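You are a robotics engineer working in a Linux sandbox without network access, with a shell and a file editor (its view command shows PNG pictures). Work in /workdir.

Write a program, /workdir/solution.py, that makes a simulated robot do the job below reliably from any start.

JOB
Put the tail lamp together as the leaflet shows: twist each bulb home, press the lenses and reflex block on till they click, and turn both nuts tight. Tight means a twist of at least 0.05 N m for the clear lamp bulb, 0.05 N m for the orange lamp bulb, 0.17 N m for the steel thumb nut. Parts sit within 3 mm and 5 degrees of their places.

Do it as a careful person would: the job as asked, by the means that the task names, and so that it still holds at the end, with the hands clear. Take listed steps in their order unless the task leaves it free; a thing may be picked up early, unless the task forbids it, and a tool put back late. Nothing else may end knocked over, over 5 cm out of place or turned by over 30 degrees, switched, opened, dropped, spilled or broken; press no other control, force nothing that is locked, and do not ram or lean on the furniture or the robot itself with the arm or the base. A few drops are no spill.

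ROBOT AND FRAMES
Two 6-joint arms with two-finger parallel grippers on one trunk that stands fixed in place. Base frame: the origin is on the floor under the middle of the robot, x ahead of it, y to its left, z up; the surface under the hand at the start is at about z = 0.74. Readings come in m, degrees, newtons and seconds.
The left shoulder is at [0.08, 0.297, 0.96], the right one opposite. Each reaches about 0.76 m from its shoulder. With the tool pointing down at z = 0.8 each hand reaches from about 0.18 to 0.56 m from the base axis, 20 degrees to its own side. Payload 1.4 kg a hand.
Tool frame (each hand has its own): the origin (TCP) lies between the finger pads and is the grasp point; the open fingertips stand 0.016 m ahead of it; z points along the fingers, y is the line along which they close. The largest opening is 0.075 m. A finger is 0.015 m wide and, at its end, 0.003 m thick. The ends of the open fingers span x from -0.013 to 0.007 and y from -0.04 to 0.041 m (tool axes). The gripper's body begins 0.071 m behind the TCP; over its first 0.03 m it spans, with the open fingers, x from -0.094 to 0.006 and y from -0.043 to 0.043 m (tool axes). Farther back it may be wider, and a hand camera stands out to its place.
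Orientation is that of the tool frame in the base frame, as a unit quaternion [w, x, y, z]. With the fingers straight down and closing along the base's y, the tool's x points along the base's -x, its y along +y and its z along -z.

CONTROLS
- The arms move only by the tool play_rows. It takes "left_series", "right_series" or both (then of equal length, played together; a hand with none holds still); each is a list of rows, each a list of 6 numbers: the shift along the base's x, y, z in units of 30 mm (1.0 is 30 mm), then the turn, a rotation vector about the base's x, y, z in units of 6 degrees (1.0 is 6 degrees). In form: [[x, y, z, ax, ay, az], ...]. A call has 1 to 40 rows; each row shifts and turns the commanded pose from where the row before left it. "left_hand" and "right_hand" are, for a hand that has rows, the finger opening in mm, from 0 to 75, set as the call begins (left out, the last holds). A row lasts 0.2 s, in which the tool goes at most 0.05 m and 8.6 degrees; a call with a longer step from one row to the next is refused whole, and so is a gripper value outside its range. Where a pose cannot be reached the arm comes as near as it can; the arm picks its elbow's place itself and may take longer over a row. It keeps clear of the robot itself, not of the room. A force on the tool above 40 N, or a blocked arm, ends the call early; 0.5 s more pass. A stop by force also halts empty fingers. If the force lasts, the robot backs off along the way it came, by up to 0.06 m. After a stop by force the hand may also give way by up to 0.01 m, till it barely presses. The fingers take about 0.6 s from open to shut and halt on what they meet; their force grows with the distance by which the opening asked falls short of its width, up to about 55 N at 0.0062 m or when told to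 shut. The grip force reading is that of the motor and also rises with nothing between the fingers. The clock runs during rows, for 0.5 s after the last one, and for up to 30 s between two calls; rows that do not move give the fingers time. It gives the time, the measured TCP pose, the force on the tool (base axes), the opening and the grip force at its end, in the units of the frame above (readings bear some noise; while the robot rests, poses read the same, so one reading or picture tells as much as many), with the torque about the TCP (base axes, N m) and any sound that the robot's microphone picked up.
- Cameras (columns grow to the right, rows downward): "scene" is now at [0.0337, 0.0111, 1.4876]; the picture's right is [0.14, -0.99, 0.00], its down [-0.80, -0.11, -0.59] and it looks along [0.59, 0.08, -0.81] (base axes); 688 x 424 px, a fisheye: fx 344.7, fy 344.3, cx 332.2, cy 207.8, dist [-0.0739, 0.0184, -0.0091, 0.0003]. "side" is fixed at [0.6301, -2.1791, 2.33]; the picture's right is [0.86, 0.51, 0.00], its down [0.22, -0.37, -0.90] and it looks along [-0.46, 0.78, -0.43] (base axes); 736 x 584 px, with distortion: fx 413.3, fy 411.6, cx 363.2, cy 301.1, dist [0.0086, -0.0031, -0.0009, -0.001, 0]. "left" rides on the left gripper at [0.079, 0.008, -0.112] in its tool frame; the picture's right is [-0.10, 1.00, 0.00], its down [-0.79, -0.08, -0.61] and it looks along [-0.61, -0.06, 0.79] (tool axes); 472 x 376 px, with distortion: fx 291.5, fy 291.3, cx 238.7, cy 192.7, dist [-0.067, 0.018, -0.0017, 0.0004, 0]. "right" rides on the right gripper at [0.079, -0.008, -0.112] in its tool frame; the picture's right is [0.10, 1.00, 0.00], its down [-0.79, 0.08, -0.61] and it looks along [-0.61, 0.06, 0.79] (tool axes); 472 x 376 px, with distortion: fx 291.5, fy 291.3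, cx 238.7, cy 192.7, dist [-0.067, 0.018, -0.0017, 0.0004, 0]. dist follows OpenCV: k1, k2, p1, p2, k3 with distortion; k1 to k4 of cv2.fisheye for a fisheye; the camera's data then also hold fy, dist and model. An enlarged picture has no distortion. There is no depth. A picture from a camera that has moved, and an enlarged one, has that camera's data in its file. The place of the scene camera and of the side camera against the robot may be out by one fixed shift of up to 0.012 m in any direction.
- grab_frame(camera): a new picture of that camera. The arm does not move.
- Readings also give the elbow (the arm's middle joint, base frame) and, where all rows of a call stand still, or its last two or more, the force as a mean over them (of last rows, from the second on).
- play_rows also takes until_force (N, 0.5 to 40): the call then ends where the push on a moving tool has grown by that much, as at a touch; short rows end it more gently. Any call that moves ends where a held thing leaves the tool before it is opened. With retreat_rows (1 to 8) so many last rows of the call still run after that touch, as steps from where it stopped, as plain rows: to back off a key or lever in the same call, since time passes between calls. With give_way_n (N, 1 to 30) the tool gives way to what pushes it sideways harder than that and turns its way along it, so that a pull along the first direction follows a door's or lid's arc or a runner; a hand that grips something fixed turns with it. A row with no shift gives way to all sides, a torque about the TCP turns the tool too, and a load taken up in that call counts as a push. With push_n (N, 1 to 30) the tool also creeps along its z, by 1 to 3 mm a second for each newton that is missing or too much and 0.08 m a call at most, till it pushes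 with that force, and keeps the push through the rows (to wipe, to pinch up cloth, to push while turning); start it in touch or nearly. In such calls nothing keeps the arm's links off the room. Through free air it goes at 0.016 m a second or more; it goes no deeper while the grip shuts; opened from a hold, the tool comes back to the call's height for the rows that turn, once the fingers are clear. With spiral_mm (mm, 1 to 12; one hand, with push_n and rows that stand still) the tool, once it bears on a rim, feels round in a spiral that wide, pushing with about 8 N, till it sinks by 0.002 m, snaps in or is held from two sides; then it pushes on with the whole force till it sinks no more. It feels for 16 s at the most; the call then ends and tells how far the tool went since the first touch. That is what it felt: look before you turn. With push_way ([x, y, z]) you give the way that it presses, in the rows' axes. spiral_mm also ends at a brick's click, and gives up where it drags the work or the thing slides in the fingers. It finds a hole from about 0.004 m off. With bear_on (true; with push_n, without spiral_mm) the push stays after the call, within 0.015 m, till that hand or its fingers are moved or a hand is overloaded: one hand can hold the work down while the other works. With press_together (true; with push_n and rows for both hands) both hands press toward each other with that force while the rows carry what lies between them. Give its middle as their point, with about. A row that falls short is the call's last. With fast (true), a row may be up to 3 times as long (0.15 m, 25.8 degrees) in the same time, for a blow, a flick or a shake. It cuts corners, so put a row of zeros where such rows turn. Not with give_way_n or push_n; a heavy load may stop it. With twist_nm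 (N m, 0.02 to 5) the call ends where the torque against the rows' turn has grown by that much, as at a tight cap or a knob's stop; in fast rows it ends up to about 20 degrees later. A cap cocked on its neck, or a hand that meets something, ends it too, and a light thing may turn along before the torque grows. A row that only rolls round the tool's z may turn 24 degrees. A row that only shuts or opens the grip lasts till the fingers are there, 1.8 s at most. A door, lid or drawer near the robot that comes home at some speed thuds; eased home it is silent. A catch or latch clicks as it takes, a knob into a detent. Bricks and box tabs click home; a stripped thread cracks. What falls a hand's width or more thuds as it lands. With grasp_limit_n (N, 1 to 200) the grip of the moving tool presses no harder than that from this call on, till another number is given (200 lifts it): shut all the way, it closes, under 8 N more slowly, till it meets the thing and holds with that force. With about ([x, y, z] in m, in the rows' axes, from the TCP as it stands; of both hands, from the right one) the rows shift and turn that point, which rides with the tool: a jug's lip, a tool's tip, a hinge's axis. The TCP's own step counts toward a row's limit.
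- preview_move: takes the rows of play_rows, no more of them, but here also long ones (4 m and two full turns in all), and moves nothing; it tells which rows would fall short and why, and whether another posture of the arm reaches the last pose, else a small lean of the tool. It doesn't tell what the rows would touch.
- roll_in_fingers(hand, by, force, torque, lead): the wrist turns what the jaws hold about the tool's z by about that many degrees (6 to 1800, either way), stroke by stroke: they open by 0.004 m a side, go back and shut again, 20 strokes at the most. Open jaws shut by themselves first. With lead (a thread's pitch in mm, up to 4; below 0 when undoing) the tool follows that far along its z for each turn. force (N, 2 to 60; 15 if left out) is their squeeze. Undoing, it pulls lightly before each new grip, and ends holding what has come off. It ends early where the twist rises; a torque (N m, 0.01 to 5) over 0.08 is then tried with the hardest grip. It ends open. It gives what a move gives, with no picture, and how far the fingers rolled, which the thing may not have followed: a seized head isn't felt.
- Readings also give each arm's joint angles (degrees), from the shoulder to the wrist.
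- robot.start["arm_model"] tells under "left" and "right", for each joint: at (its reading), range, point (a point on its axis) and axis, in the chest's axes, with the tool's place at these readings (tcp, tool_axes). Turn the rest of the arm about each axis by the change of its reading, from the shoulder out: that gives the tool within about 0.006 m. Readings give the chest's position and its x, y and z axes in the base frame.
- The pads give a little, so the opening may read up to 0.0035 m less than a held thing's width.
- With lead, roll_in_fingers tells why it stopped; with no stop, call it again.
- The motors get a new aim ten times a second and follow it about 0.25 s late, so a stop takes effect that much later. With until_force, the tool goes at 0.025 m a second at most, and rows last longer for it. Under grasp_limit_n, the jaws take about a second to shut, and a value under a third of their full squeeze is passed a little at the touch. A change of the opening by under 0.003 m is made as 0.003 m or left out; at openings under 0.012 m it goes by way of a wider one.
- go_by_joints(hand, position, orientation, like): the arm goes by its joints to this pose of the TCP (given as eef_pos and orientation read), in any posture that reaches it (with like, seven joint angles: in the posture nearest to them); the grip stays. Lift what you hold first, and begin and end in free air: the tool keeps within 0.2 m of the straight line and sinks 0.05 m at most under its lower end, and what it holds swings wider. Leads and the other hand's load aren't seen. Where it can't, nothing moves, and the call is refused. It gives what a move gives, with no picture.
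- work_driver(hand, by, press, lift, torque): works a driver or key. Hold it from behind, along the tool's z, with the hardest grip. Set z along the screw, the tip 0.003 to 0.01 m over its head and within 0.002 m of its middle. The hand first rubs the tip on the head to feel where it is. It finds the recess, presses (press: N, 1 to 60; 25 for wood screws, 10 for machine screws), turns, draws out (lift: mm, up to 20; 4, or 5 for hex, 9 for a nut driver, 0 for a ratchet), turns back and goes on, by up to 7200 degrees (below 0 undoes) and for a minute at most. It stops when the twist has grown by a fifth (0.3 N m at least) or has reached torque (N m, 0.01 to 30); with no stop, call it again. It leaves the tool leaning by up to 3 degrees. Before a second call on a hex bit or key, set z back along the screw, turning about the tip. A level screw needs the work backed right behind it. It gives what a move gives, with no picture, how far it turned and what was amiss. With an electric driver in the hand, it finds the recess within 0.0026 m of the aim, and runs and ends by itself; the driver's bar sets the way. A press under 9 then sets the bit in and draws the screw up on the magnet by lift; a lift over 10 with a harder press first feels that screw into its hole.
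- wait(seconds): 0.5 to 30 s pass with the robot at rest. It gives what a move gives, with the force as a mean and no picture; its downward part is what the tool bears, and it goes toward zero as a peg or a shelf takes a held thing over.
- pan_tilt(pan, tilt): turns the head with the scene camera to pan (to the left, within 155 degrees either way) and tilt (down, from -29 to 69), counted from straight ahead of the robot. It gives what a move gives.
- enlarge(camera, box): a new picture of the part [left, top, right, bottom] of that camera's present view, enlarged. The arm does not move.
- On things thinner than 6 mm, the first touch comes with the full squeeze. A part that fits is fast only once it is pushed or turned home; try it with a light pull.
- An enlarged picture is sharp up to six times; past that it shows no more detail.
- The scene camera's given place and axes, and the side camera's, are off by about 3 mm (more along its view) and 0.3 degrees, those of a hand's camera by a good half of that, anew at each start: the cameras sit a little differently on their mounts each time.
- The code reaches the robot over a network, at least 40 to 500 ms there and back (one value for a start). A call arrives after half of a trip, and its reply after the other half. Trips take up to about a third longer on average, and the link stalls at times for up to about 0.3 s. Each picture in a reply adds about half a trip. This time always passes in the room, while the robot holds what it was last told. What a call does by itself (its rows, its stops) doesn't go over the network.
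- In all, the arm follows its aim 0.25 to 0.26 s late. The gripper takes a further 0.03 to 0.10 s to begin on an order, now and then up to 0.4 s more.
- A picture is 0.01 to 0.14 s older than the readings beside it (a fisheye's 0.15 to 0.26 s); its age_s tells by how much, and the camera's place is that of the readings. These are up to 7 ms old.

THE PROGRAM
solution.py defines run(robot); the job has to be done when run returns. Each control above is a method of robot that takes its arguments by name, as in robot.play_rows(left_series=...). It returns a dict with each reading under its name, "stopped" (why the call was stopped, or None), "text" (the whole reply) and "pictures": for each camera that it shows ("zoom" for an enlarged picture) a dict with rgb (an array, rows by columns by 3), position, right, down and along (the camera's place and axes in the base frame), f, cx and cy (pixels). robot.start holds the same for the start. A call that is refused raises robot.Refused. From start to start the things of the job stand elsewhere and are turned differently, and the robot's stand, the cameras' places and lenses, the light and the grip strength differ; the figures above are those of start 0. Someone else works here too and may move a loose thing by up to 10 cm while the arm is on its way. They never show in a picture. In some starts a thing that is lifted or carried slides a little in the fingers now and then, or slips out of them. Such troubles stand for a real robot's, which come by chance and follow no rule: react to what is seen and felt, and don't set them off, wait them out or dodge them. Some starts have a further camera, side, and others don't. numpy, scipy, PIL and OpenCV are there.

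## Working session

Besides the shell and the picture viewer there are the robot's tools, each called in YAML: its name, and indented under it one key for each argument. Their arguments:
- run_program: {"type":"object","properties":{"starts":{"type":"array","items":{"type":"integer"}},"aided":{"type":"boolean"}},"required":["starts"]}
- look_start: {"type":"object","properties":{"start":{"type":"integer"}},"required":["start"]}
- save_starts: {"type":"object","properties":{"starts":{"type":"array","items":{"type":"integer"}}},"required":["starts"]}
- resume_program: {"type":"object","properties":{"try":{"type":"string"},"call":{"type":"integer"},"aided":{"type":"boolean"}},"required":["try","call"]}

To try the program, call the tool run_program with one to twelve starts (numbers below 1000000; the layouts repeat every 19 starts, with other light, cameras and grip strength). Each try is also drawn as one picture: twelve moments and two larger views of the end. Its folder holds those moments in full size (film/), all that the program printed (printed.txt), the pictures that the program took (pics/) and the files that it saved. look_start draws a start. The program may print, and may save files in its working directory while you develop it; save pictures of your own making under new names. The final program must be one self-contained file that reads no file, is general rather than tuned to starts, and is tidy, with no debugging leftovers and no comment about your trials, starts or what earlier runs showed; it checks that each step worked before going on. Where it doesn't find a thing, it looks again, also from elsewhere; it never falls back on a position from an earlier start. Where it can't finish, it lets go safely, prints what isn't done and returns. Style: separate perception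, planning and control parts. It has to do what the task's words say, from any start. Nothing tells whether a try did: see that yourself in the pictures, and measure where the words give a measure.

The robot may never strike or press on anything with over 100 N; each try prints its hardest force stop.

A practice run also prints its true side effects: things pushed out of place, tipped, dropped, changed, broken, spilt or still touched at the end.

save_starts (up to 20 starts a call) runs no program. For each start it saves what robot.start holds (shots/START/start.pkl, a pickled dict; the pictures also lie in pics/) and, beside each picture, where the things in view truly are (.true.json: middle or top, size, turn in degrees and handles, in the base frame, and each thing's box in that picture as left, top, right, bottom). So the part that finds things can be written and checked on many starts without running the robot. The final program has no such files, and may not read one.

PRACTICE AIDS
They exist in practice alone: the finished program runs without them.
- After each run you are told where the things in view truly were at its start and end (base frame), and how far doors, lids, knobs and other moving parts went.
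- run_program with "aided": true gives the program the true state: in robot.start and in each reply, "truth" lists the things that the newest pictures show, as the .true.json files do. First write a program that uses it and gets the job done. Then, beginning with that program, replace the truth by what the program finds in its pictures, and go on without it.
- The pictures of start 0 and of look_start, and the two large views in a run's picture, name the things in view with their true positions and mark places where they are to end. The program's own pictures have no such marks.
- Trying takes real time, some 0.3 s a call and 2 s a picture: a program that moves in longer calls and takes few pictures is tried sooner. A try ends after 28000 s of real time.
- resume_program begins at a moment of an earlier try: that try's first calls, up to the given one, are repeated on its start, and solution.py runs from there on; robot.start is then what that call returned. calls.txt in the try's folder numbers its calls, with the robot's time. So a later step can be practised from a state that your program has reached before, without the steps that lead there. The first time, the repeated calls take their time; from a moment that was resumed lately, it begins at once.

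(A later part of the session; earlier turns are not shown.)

```bash
cd /workdir && ls && wc -l src/*.py dev/*.py exp/*.py && cat src/a_geometry.py src/b_shapes.py src/c_parts.py
```

```text
data
dev
exp
old
pics
runs
shots
solution.py
src
start0
view
   151 src/a_geometry.py
   204 src/b_shapes.py
   140 src/c_parts.py
   220 src/d_vision.py
   221 src/e_survey.py
   137 src/f_bench.py
   225 src/g_plan.py
   153 src/h_arm.py
    25 dev/armfit.py
     5 dev/build.py
    66 dev/bundle.py
    34 dev/fingerfit.py
    39 dev/fit0.py
    27 dev/layouts.py
    20 dev/lib.py
    15 dev/mont.py
    13 dev/montage0.py
    29 dev/plan_test.py
    12 dev/plot.py
    75 dev/pshapes.py
    13 dev/reach.py
    23 dev/rect.py
    19 dev/survey_test.py
    29 dev/t.py
    55 exp/base0.py
   123 exp/base1.py
    75 exp/base2.py
    34 exp/e1.py
     4 exp/e10.py
    20 exp/e11.py
    18 exp/e12.py
    21 exp/e13.py
    14 exp/e14.py
    27 exp/e2.py
    32 exp/e3.py
    32 exp/e4.py
    50 exp/e5.py
    49 exp/e6.py
    18 exp/e7.py
    16 exp/e8.py
     9 exp/e9.py
  2492 total
import functools
import itertools
from dataclasses import dataclass, replace

import cv2
import numpy as np
from scipy import ndimage
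from scipy.spatial import ConvexHull
from scipy.spatial.transform import Rotation

# =============================================================================
# Geometry: poses are 4 x 4 matrices, lengths are in metres, angles in radians
# =============================================================================

MM = 0.001
DEG = np.pi / 180
EX, EY, EZ = np.eye(3)
SIDES = ("left", "right")
TABLE = 0.74
DOWN = np.diag([-1.0, 1.0, -1.0])       # the tool with its fingers straight down


def unit(vector):
    return np.asarray(vector, float) / max(np.linalg.norm(vector), 1e-12)


def turn(vector):
    """Rotation matrix of a rotation vector."""
    return cv2.Rodrigues(np.asarray(vector, float))[0]


def turn_vector(matrix):
    return Rotation.from_matrix(matrix).as_rotvec()


def pose(position=(0, 0, 0), rotation=None):
    result = np.eye(4)
    result[:3, 3] = position
    if rotation is not None:
        result[:3, :3] = rotation
    return result


def inverse(frame):
    return pose(-frame[:3, :3].T @ frame[:3, 3], frame[:3, :3].T)


def carry(frame, points):
    """Points of a frame, given in that frame's parent."""
    return np.asarray(points, float) @ frame[:3, :3].T + frame[:3, 3]


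def shifted(frame, shift):
    return pose(frame[:3, 3] + shift, frame[:3, :3])


def turned(frame, vector, centre=None):
    """The frame turned by a rotation vector about a point (by default its origin)."""
    centre = frame[:3, 3] if centre is None else centre
    rotation = turn(vector)
    return pose(centre + rotation @ (frame[:3, 3] - centre), rotation @ frame[:3, :3])


def difference(goal, frame):
    """Shift and rotation vector that lead from a frame to a goal."""
    return goal[:3, 3] - frame[:3, 3], turn_vector(goal[:3, :3] @ frame[:3, :3].T)


def heading(frame):
    return np.arctan2(frame[1, 0], frame[0, 0])


def wrap(angle, period=2 * np.pi):
    return (angle + period / 2) % period - period / 2


def angle_between(first, second):
    return np.arccos(np.clip(unit(first) @ unit(second), -1, 1))


class Kinematics:
    """Closed-form model of an arm. Joints: yaw, shoulder, elbow, pitch, swing, roll."""

    OUTSET, UPPER, FORE, WRIST = 0.02, 0.264, 0.25225, 0.074
    FORE_BEND = -13.76 * DEG
    TOOL = np.array([0.044, 0.0, 0.1663])
    LOW = np.array([-140.0, -86, 12, -87, -86, -116]) * DEG
    HIGH = np.array([140.0, 116, 172, 87, 86, 116]) * DEG

    def __init__(self, side):
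        self.mirror = 1.0 if side == "left" else -1.0
        self.root = np.array([0.06, 0.3 * self.mirror, 0.96])

    def from_reading(self, angles):
        yaw, shoulder, _, elbow, pitch, swing, roll = np.asarray(angles) * DEG
        return np.array([-self.mirror * yaw, shoulder, elbow, pitch,
                         self.mirror * (swing - np.pi / 2), -self.mirror * roll])

    def chain(self, joints):
        """Tool pose, and a point and the axis of each joint."""
        yaw, shoulder, elbow, pitch, swing, roll = joints
        out = np.array([np.cos(yaw), np.sin(yaw), 0.0])
        across = np.array([-out[1], out[0], 0.0])

        def ray(angle):
            return np.sin(angle) * out + np.cos(angle) * EZ

        lead = ray(shoulder + elbow + pitch)
        hinge = ray(shoulder + elbow + pitch + np.pi / 2)
        points = np.cumsum([self.root, self.OUTSET * out, self.UPPER * ray(shoulder),
                            self.FORE * ray(shoulder + elbow + self.FORE_BEND),
                            self.WRIST * lead, np.zeros(3)], axis=0)
        z = np.cos(swing) * lead + np.sin(swing) * across
        level = np.cos(swing) * across - np.sin(swing) * lead
        rotation = np.stack([np.cos(roll) * hinge + np.sin(roll) * level,
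                             np.cos(roll) * level - np.sin(roll) * hinge, z], axis=1)
        axes = np.array([EZ, across, across, across, -hinge, z])
        return pose(points[5] + rotation @ self.TOOL, rotation), points, axes

    def forward(self, joints):
        return self.chain(joints)[0]

    def jacobian(self, joints):
        tool, points, axes = self.chain(joints)
        return np.hstack([np.cross(axes, tool[:3, 3] - points), axes]).T

    def solve(self, tools, offsets=0.0):
        """Joints for one pose or a stack of poses, and their room to the limits (below 0: unreachable).

        offsets tells by how much the joints stand beyond their readings."""
        rotation = tools[..., :3, :3]
        x, z = rotation[..., 0], rotation[..., 2]
        wrist = tools[..., :3, 3] - rotation @ self.TOOL - self.root
        yaw = np.arctan2(wrist[..., 1], wrist[..., 0])
        cos, sin = np.cos(yaw), np.sin(yaw)
        swing = np.arcsin(np.clip(z[..., 1] * cos - z[..., 0] * sin, -1, 1))
        lead = np.arctan2(z[..., 0] * cos + z[..., 1] * sin, z[..., 2]) % (2 * np.pi)
        hinge = np.stack([np.cos(lead) * cos, np.cos(lead) * sin, -np.sin(lead)], axis=-1)
        roll = np.arctan2(-np.sum(rotation[..., 1] * hinge, -1), np.sum(x * hinge, -1))
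        out = np.hypot(wrist[..., 0], wrist[..., 1]) - self.OUTSET - self.WRIST * np.sin(lead)
        up = wrist[..., 2] - self.WRIST * np.cos(lead)
        span = np.hypot(out, up)
        bend = np.arccos(np.clip((span ** 2 - self.UPPER ** 2 - self.FORE ** 2)
                                 / (2 * self.UPPER * self.FORE), -1, 1))
        shoulder = np.arctan2(out, up) - np.arctan2(self.FORE * np.sin(bend),
                                                    self.UPPER + self.FORE * np.cos(bend))
        elbow = bend - self.FORE_BEND
        joints = np.stack([yaw, shoulder, elbow, lead - shoulder - elbow, swing, roll], axis=-1)
        room = np.minimum(joints - offsets - self.LOW, self.HIGH - joints + offsets).min(axis=-1)
        stretch = np.minimum(self.UPPER + self.FORE - span, 0) * 10
        return joints, np.minimum(room, (bend - 20 * DEG) / 2 + stretch)
# =============================================================================
# Shapes: edges for the cameras, convex solids for hiding and for collisions.
# Shapes are drawn in millimetres and kept in metres.
# =============================================================================


def passes_ball(eye, points, middle, radius):
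    """Whether the line of sight to each point touches a ball."""
    rays, middle = points - eye, middle - eye
    lengths, along = np.einsum("ij,ij->i", rays, rays), rays @ middle
    share = np.minimum(np.maximum(along / lengths, 0), 1)
    return share * (share * lengths - 2 * along) + middle @ middle < radius ** 2


class Solid:
    """A convex body. One with an open top can be looked into from above, one of glass from anywhere."""

    def __init__(self, corners, open_top=False, glass=False):
        hull = ConvexHull(np.asarray(corners, float) * MM)
        self.corners = hull.points[hull.vertices]
        self.triangles = hull.points[hull.simplices]
        planes = np.unique(hull.equations.round(7), axis=0)
        self.normals, self.offsets = planes[:, :3], planes[:, 3]
        self.middle = (self.corners.min(0) + self.corners.max(0)) / 2
        self.radius = np.linalg.norm(self.corners - self.middle, axis=1).max()
        self.open_top, self.glass = open_top, glass

    def hides(self, eye, points, swell):
        """Whether the body, swollen by so much, lies between the eye and each point."""
        hidden = np.zeros(len(points), bool)
        near = passes_ball(eye, points, self.middle, self.radius + 2 * abs(swell))
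        if not near.any() or (self.glass and swell < 0):
            return hidden
        start = points[near] @ self.normals.T + self.offsets - swell
        slope = eye @ self.normals.T + self.offsets - swell - start
        cross = -start / np.where(slope == 0, 1e-12, slope)
        leaving = np.where(slope >= 0, cross, 1.0)
        entry = np.where(slope < 0, cross, 0.0).max(1).clip(0)
        blocked = entry < leaving.min(1)
        if self.open_top:
            blocked &= ~((entry == 0) & (self.normals[leaving.argmin(1), 2] > 0.99))
        hidden[near] = blocked
        return hidden

    def surface(self, spacing):
        """Points spread over the body's skin."""
        points = []
        for a, b, c in self.triangles:
            count = int(max(np.linalg.norm(b - a), np.linalg.norm(c - a)) / spacing * 2) + 1
            u, v = np.triu_indices(count + 1)
            points.append(a + np.outer(u / count, b - a) + np.outer(1 - v / count, c - a))
        points = np.vstack([self.corners] + points)
        first = np.unique(np.round(points / spacing), axis=0, return_index=True)[1]
        return np.vstack([self.corners, points[first[first >= len(self.corners)]]])


def box_corners(x, y, z):
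    return list(itertools.product(x, y, z))


def round_corners(profile, x=0.0, count=12):
    """Corners of a body of revolution about an upright axis; the profile lists (radius, height)."""
    angles = np.arange(count) * 2 * np.pi / count
    return [(x + r * np.cos(a), r * np.sin(a), z) for r, z in profile for a in angles]


class Shape:
    """Edges, outlines and solids of a rigid thing."""

    def __init__(self):
        self.edges = np.zeros((0, 15))      # middle, tangent, two face normals, fillet, weight, length
        self.profiles = np.zeros((0, 7))    # x, radius, height, outward and upward normal, weight, length
        self.domes = []
        self.solids = []

    def corners(self):
        return np.vstack([solid.corners for solid in self.solids])

    def middle(self):
        return (self.corners.min(0) + self.corners.max(0)) / 2

    def radius(self):
        return np.linalg.norm(self.corners - self.middle, axis=1).max()

    def _add_edges(self, points, tangents, first, second, fillet, weight, step):
        tangents, first, second = (np.broadcast_to(v, points.shape) for v in (tangents, first, second))
        middles = (points - fillet * (first + second)) * MM
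        extras = np.tile([fillet * MM, weight, step * MM], (len(points), 1))
        self.edges = np.vstack([self.edges, np.hstack([middles, tangents, first, second, extras])])

    def line(self, start, end, first, second, fillet=0.0, weight=1.0, trim=1.5):
        """A straight edge between two faces with these normals."""
        start, way = np.asarray(start, float), np.subtract(end, start)
        lengths = np.arange(trim, np.linalg.norm(way) - trim, 1.0)
        self._add_edges(start + np.outer(lengths, unit(way)), unit(way), first, second, fillet, weight, 1.0)

    def ring(self, x, radius, height, outward=1.0, upward=1.0, fillet=0.0, weight=1.0):
        """A level round edge between a flat face and a wall; with outward 0 it is a mark on the face."""
        count = max(int(8 * radius), 40)
        angles = np.arange(count) * 2 * np.pi / count
        out = np.stack([np.cos(angles), np.sin(angles), 0 * angles], axis=1)
        self._add_edges(out * radius + [x, 0, height], np.cross(EZ, out), upward * EZ,
                        outward * out if outward else upward * EZ, fillet, weight, 2 * np.pi * radius / count)

    def rectangle(self, x, half_x, half_y, height, outward=1.0, upward=1.0, **style):
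        """Four level edges between a flat face and walls."""
        for normal, out, along in ((EX, half_x, half_y), (-EX, half_x, half_y),
                                   (EY, half_y, half_x), (-EY, half_y, half_x)):
            middle, way = normal * out + [x, 0, height], np.cross(EZ, normal) * along
            self.line(middle - way, middle + way, upward * EZ, outward * normal, **style)

    def block(self, x, half_x, half_y, bottom, top, fillet=0.0, weight=1.0, foot=0.4):
        """An upright box; foot weighs its lower edges."""
        self.rectangle(x, half_x, half_y, top, fillet=fillet, weight=weight)
        self.rectangle(x, half_x, half_y, bottom, upward=-1.0, weight=weight * foot)
        for a, b in itertools.product((-1, 1), repeat=2):
            self.line((x + a * half_x, b * half_y, bottom), (x + a * half_x, b * half_y, top),
                      a * EX, b * EY, fillet, weight)
        self.solids.append(Solid(box_corners((x - half_x, x + half_x), (-half_y, half_y), (bottom, top))))

    def lathe(self, x, profile, weight=1.0):
        """A smooth body of revolution; the profile lists (radius, height) from below."""
        for start, end in zip(profile, profile[1:]):
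            way = np.subtract(end, start)
            for length in np.arange(0.4, np.linalg.norm(way), 0.8):
                r, z = (start + unit(way) * length) * MM
                self.profiles = np.vstack([self.profiles, [x * MM, r, z, unit(way)[1], -unit(way)[0],
                                                           weight, 0.8 * MM]])
        self.solids.append(Solid(round_corners(profile, x, 10)))

    def dome(self, height, radius, rise, bottom):
        """The part above some level of an upright ellipsoid."""
        self.domes.append((EZ * height * MM, np.array([radius, radius, rise]) * MM, bottom * MM))

    def contours(self, eye):
        """What an eye sees: points, normals of their planes of sight, weights and lengths."""
        middle, tangent, first, second = (self.edges[:, i:i + 3] for i in (0, 3, 6, 9))
        fillet, weight, length = self.edges[:, 12:].T
        sight = eye - middle
        sight /= np.linalg.norm(sight, axis=1, keepdims=True)
        facing = (np.sum(first * sight, 1) > 0.03).astype(int) + (np.sum(second * sight, 1) > 0.03)
        normal = np.cross(tangent, sight)
        sine = np.linalg.norm(normal, axis=1) + 1e-9
        normal *= (np.where(np.sum(normal * (first + second), 1) < 0, -1, 1) / sine)[:, None]
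        points = middle + fillet[:, None] * np.where(facing[:, None] == 1, normal, (first + second) * 0.707)
        weight = weight * np.where((facing == 2) & (fillet > 0), 0.5, 1.0)
        rows = [np.column_stack([points, normal, weight, length * sine])[facing > 0]]

        x, radius, height, outward, upward, weight, length = self.profiles.T
        cosine = (outward * radius - upward * (eye[2] - height)) / (outward * np.hypot(eye[0] - x, eye[1]) + 1e-12)
        for side in (-1, 1):
            angle = np.arctan2(eye[1], eye[0] - x) + side * np.arccos(np.clip(cosine, -1, 1))
            cos, sin = np.cos(angle), np.sin(angle)
            rows.append(np.column_stack([x + radius * cos, radius * sin, height, outward * cos, outward * sin,
                                         upward, weight, length])[np.abs(cosine) < 1])
        for middle, radii, bottom in self.domes:
            sight = (eye - middle) / radii
            across = unit(np.cross(sight, [0.48, 0.6, 0.64]))
            angles = np.arange(100) * 2 * np.pi / 100
            circle = np.outer(np.cos(angles), across) + np.outer(np.sin(angles), np.cross(unit(sight), across))
            ball = sight / (sight @ sight) + circle * np.sqrt(max(1 - 1 / (sight @ sight), 0))
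            points, normal = middle + ball * radii, ball / radii
            normal /= np.linalg.norm(normal, axis=1, keepdims=True)
            extras = np.tile([1.0, radii[0] * angles[1]], (len(angles), 1))
            rows.append(np.hstack([points, normal, extras])[points[:, 2] > bottom])
        rows = np.vstack(rows)
        return rows[:, :3], rows[:, 3:6], rows[:, 6], rows[:, 7]


@dataclass(eq=False)
class Thing:
    """A shape at a place."""
    kind: str
    shape: Shape
    frame: np.ndarray
    swell: float = 1 * MM       # how much wider it may be than drawn, for what it hides
    colour: str = "grey"
    doubt: float = 1 * MM       # how far it may be from this place

    @property
    def position(self):
        return self.frame[:3, 3]

    @property
    def middle(self):
        return carry(self.frame, self.shape.middle)

    @property
    def corners(self):
        return carry(self.frame, self.shape.corners)

    def at(self, frame):
        return replace(self, frame=frame)

    def hides(self, eye, points, swell, among=True):
        hidden = among & passes_ball(eye, points, self.middle, self.shape.radius + 2 * abs(swell))
        if hidden.any():
            back = inverse(self.frame)
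            eye, points = carry(back, eye), carry(back, points[hidden])
            hidden[hidden] = np.any([solid.hides(eye, points, swell) for solid in self.shape.solids], axis=0)
        return hidden
# The lamp, in millimetres. The plate's x runs from the STOP bay to the reflex block.
BAYS = (-112.0, -48.0, 16.0, 80.0)      # STOP, TURN, BACK, TAIL
BLOCK_BAY = 127.0
STUDS = (-168.3, 168.3)
PLATE_TOP, BOSS_TOP, SOCKET_TOP, STUD_TOP = 11.6, 16.8, 32.1, 37.0
REFLECTOR_FOOT, BULB_FOOT = 17.6, 20.0
RIM_TOP = 11.5
GLASS_MIDDLE = 34.3
RACK_HOLES, RACK_FLOOR, RACK_TOP = (-66.0, -22.0, 22.0, 66.0), 4.0, 13.3

# Spots of the fingers in tool axes: where they hold a part, and where they press on one.
PAD = np.array([-1.0, 0, 7.0]) * MM
FINGERTIP = np.array([4.0, 0, 16.0]) * MM


def plate_shape():
    shape = Shape()
    shape.block(0, 183.0, 38.75, 4.0, PLATE_TOP, fillet=1.0, foot=0.2)
    shape.rectangle(0, 183.7, 39.5, 0, upward=-1.0, weight=0.4)
    for x in BAYS:
        shape.block(x, 26.1, 26.1, PLATE_TOP, BOSS_TOP, fillet=1.0, foot=1.0)
        shape.lathe(x, [(10.1, BOSS_TOP), (10.1, SOCKET_TOP)], weight=0.4)
        shape.ring(x, 10.1, SOCKET_TOP, fillet=0.3, weight=0.6)
        shape.ring(x, 7.7, SOCKET_TOP, outward=-1.0, fillet=0.3, weight=1.5)
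    shape.block(BLOCK_BAY, 9.15, 26.1, PLATE_TOP, BOSS_TOP, fillet=1.0, foot=1.0)
    for x in STUDS:
        shape.lathe(x, [(2.4, PLATE_TOP), (2.4, STUD_TOP)], weight=0.5)
    return shape


def rim_shape():
    shape = Shape()
    shape.rectangle(0, 182.8, 38.75, RIM_TOP, fillet=0.7, trim=6)
    shape.rectangle(0, 182.8, 38.75, 0, upward=-1.0, weight=0.4, trim=6)
    windows = [(x, 29.9) for x in BAYS] + [(BLOCK_BAY, 12.9)]
    for x, half in windows:
        shape.rectangle(x, half, 29.9, RIM_TOP, outward=-1.0, fillet=0.7)
        shape.rectangle(x, half, 29.9, 0, outward=-1.0, upward=-1.0, weight=0.4)
    for x in STUDS:
        shape.ring(x, 3.4, RIM_TOP, outward=-1.0)
    ends = [-183] + [x + side * half for x, half in windows for side in (-1, 1)] + [183]
    shape.solids += [Solid(box_corners(x, (-39, 39), (0, RIM_TOP))) for x in zip(ends[::2], ends[1::2])]
    shape.solids += [Solid(box_corners((-183, 183), (30 * side, 39 * side), (0, RIM_TOP))) for side in (-1, 1)]
    return shape


def reflector_shape():
    shape = Shape()
    shape.ring(0, 24.75, 22.6)
    shape.ring(0, 23.45, 22.6, outward=0, weight=0.5)
    shape.ring(0, 10.7, 6.1, outward=0, weight=1.5)
    shape.solids.append(Solid(round_corners([(14, 0), (21, 9), (25, 18), (25, 22.6)]), open_top=True))
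    return shape


def bulb_shape():
    shape = Shape()
    shape.lathe(0, [(7.35, 0), (7.35, 17.8)])
    shape.ring(0, 7.35, 0, upward=-1.0, fillet=0.8)
    shape.ring(0, 7.35, 17.8)
    neck = [(7.35, 17.8), (11.45, 28.8)]
    shape.lathe(0, neck)
    shape.dome(GLASS_MIDDLE, 12.5, 13.6, 28.8)
    dome = [(12.5 * np.cos(a), GLASS_MIDDLE + 13.6 * np.sin(a)) for a in np.linspace(0, 1.5, 5)]
    shape.solids[-1] = Solid(round_corners(neck + dome), glass=True)
    return shape


def nut_shape():
    shape = Shape()
    for height, upward in ((15.6, 1.0), (0.0, -1.0)):
        shape.ring(0, 10.4, height, upward=upward, weight=1.0 if height else 0.2)
        shape.ring(0, 3.2, height, outward=0, upward=upward, weight=2.0)
    shape.lathe(0, [(10.4, 0), (10.4, 15.6)], weight=0.3)
    return shape


def box_shape(half_x, half_y, top):
    shape = Shape()
    shape.block(0, half_x, half_y, 0, top, fillet=1.0)
    return shape


def rack_shape():
    shape = Shape()
    shape.block(0, 85.0, 14.7, 0, RACK_TOP)
    for x in RACK_HOLES:
        shape.ring(x, 8.15, RACK_TOP, outward=-1.0, weight=1.5)
    shape.solids += [Solid(box_corners((85 * side, 95 * side), (-15, 15), (0, 4))) for side in (-1, 1)]
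    return shape


def bare_shape(*bodies):
    shape = Shape()
    shape.solids += [Solid(corners) for corners in bodies]
    return shape


def finger_shape(side):
    """A finger in tool axes, with its pad at y = 0."""
    cuts = [(16, -4, 2.6), (6, -14, 3.6), (-9, -30, 7), (-37, -60, 18), (-57, -96, 25), (-71, -96, 25)]
    return bare_shape(*([corner for z, x, y in pair for corner in box_corners((x, 6.5), (0, side * y), (z,))]
                        for pair in zip(cuts, cuts[1:])))


def open_fingers_shape():
    """The outline of the wide open fingers, as their own camera sees it."""
    shape = bare_shape(box_corners((-45, -44), (-60, 60), (-37, -36)))
    cuts = [(14, -5.6, 3.1), (8, -11.1, 4.2), (0, -17.7, 5.6), (-10, -23.7, 7.3), (-22, -31.5, 12.1), (-37, -42.1, 18.5)]
    for side, pair in itertools.product((-1, 1), zip(cuts, cuts[1:])):
        shape.line(*[(x, side * 37.5, z) for z, x, _ in pair], -side * EY, EZ, trim=0.5)
        shape.line(*[(6.5, side * (37.5 + y), z) for z, _, y in pair], EX, EZ, trim=0.5)
    return shape


def palm_shape():
    return bare_shape(box_corners((-98, 7), (-46, 46), (-95, -60)), round_corners([(31, -95), (36, -200)], -44))


def boom_shape(mirror):
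    """The hand's camera on its boom."""
    camera = carry(pose((87, 8 * mirror, -122), turn(-EY * 37.5 * DEG)), box_corners(*[(-12, 12)] * 3))
    return bare_shape(box_corners((-20, 80), (8 * mirror - 7, 8 * mirror + 7), (-128, -116)), camera)


SHAPES = {"plate": plate_shape(), "rim": rim_shape(), "rack": rack_shape(), "reflector": reflector_shape(),
          "bulb": bulb_shape(), "nut": nut_shape(), "lens": box_shape(28.8, 28.8, 57.7),
          "block": box_shape(11.8, 28.8, 26.0)}
FINGERS = {side: finger_shape(side) for side in (-1, 1)}
OPEN_FINGERS = open_fingers_shape()
PALM = palm_shape()
BOOMS = {mirror: boom_shape(mirror) for mirror in (-1, 1)}
LINK = bare_shape(box_corners((-45, 45), (-45, 45), (-45, 305)))
WRIST = bare_shape(box_corners((-75, 45), (-50, 50), (-40, 115)))


def resting(shape, rotation, place=(0, 0)):
    """The pose of a shape so turned that lies on the table with its middle over a place."""
    middle, lowest = rotation @ shape.middle, (shape.corners @ rotation[2]).min()
    return pose((place[0] - middle[0], place[1] - middle[1], TABLE - lowest), rotation)
```

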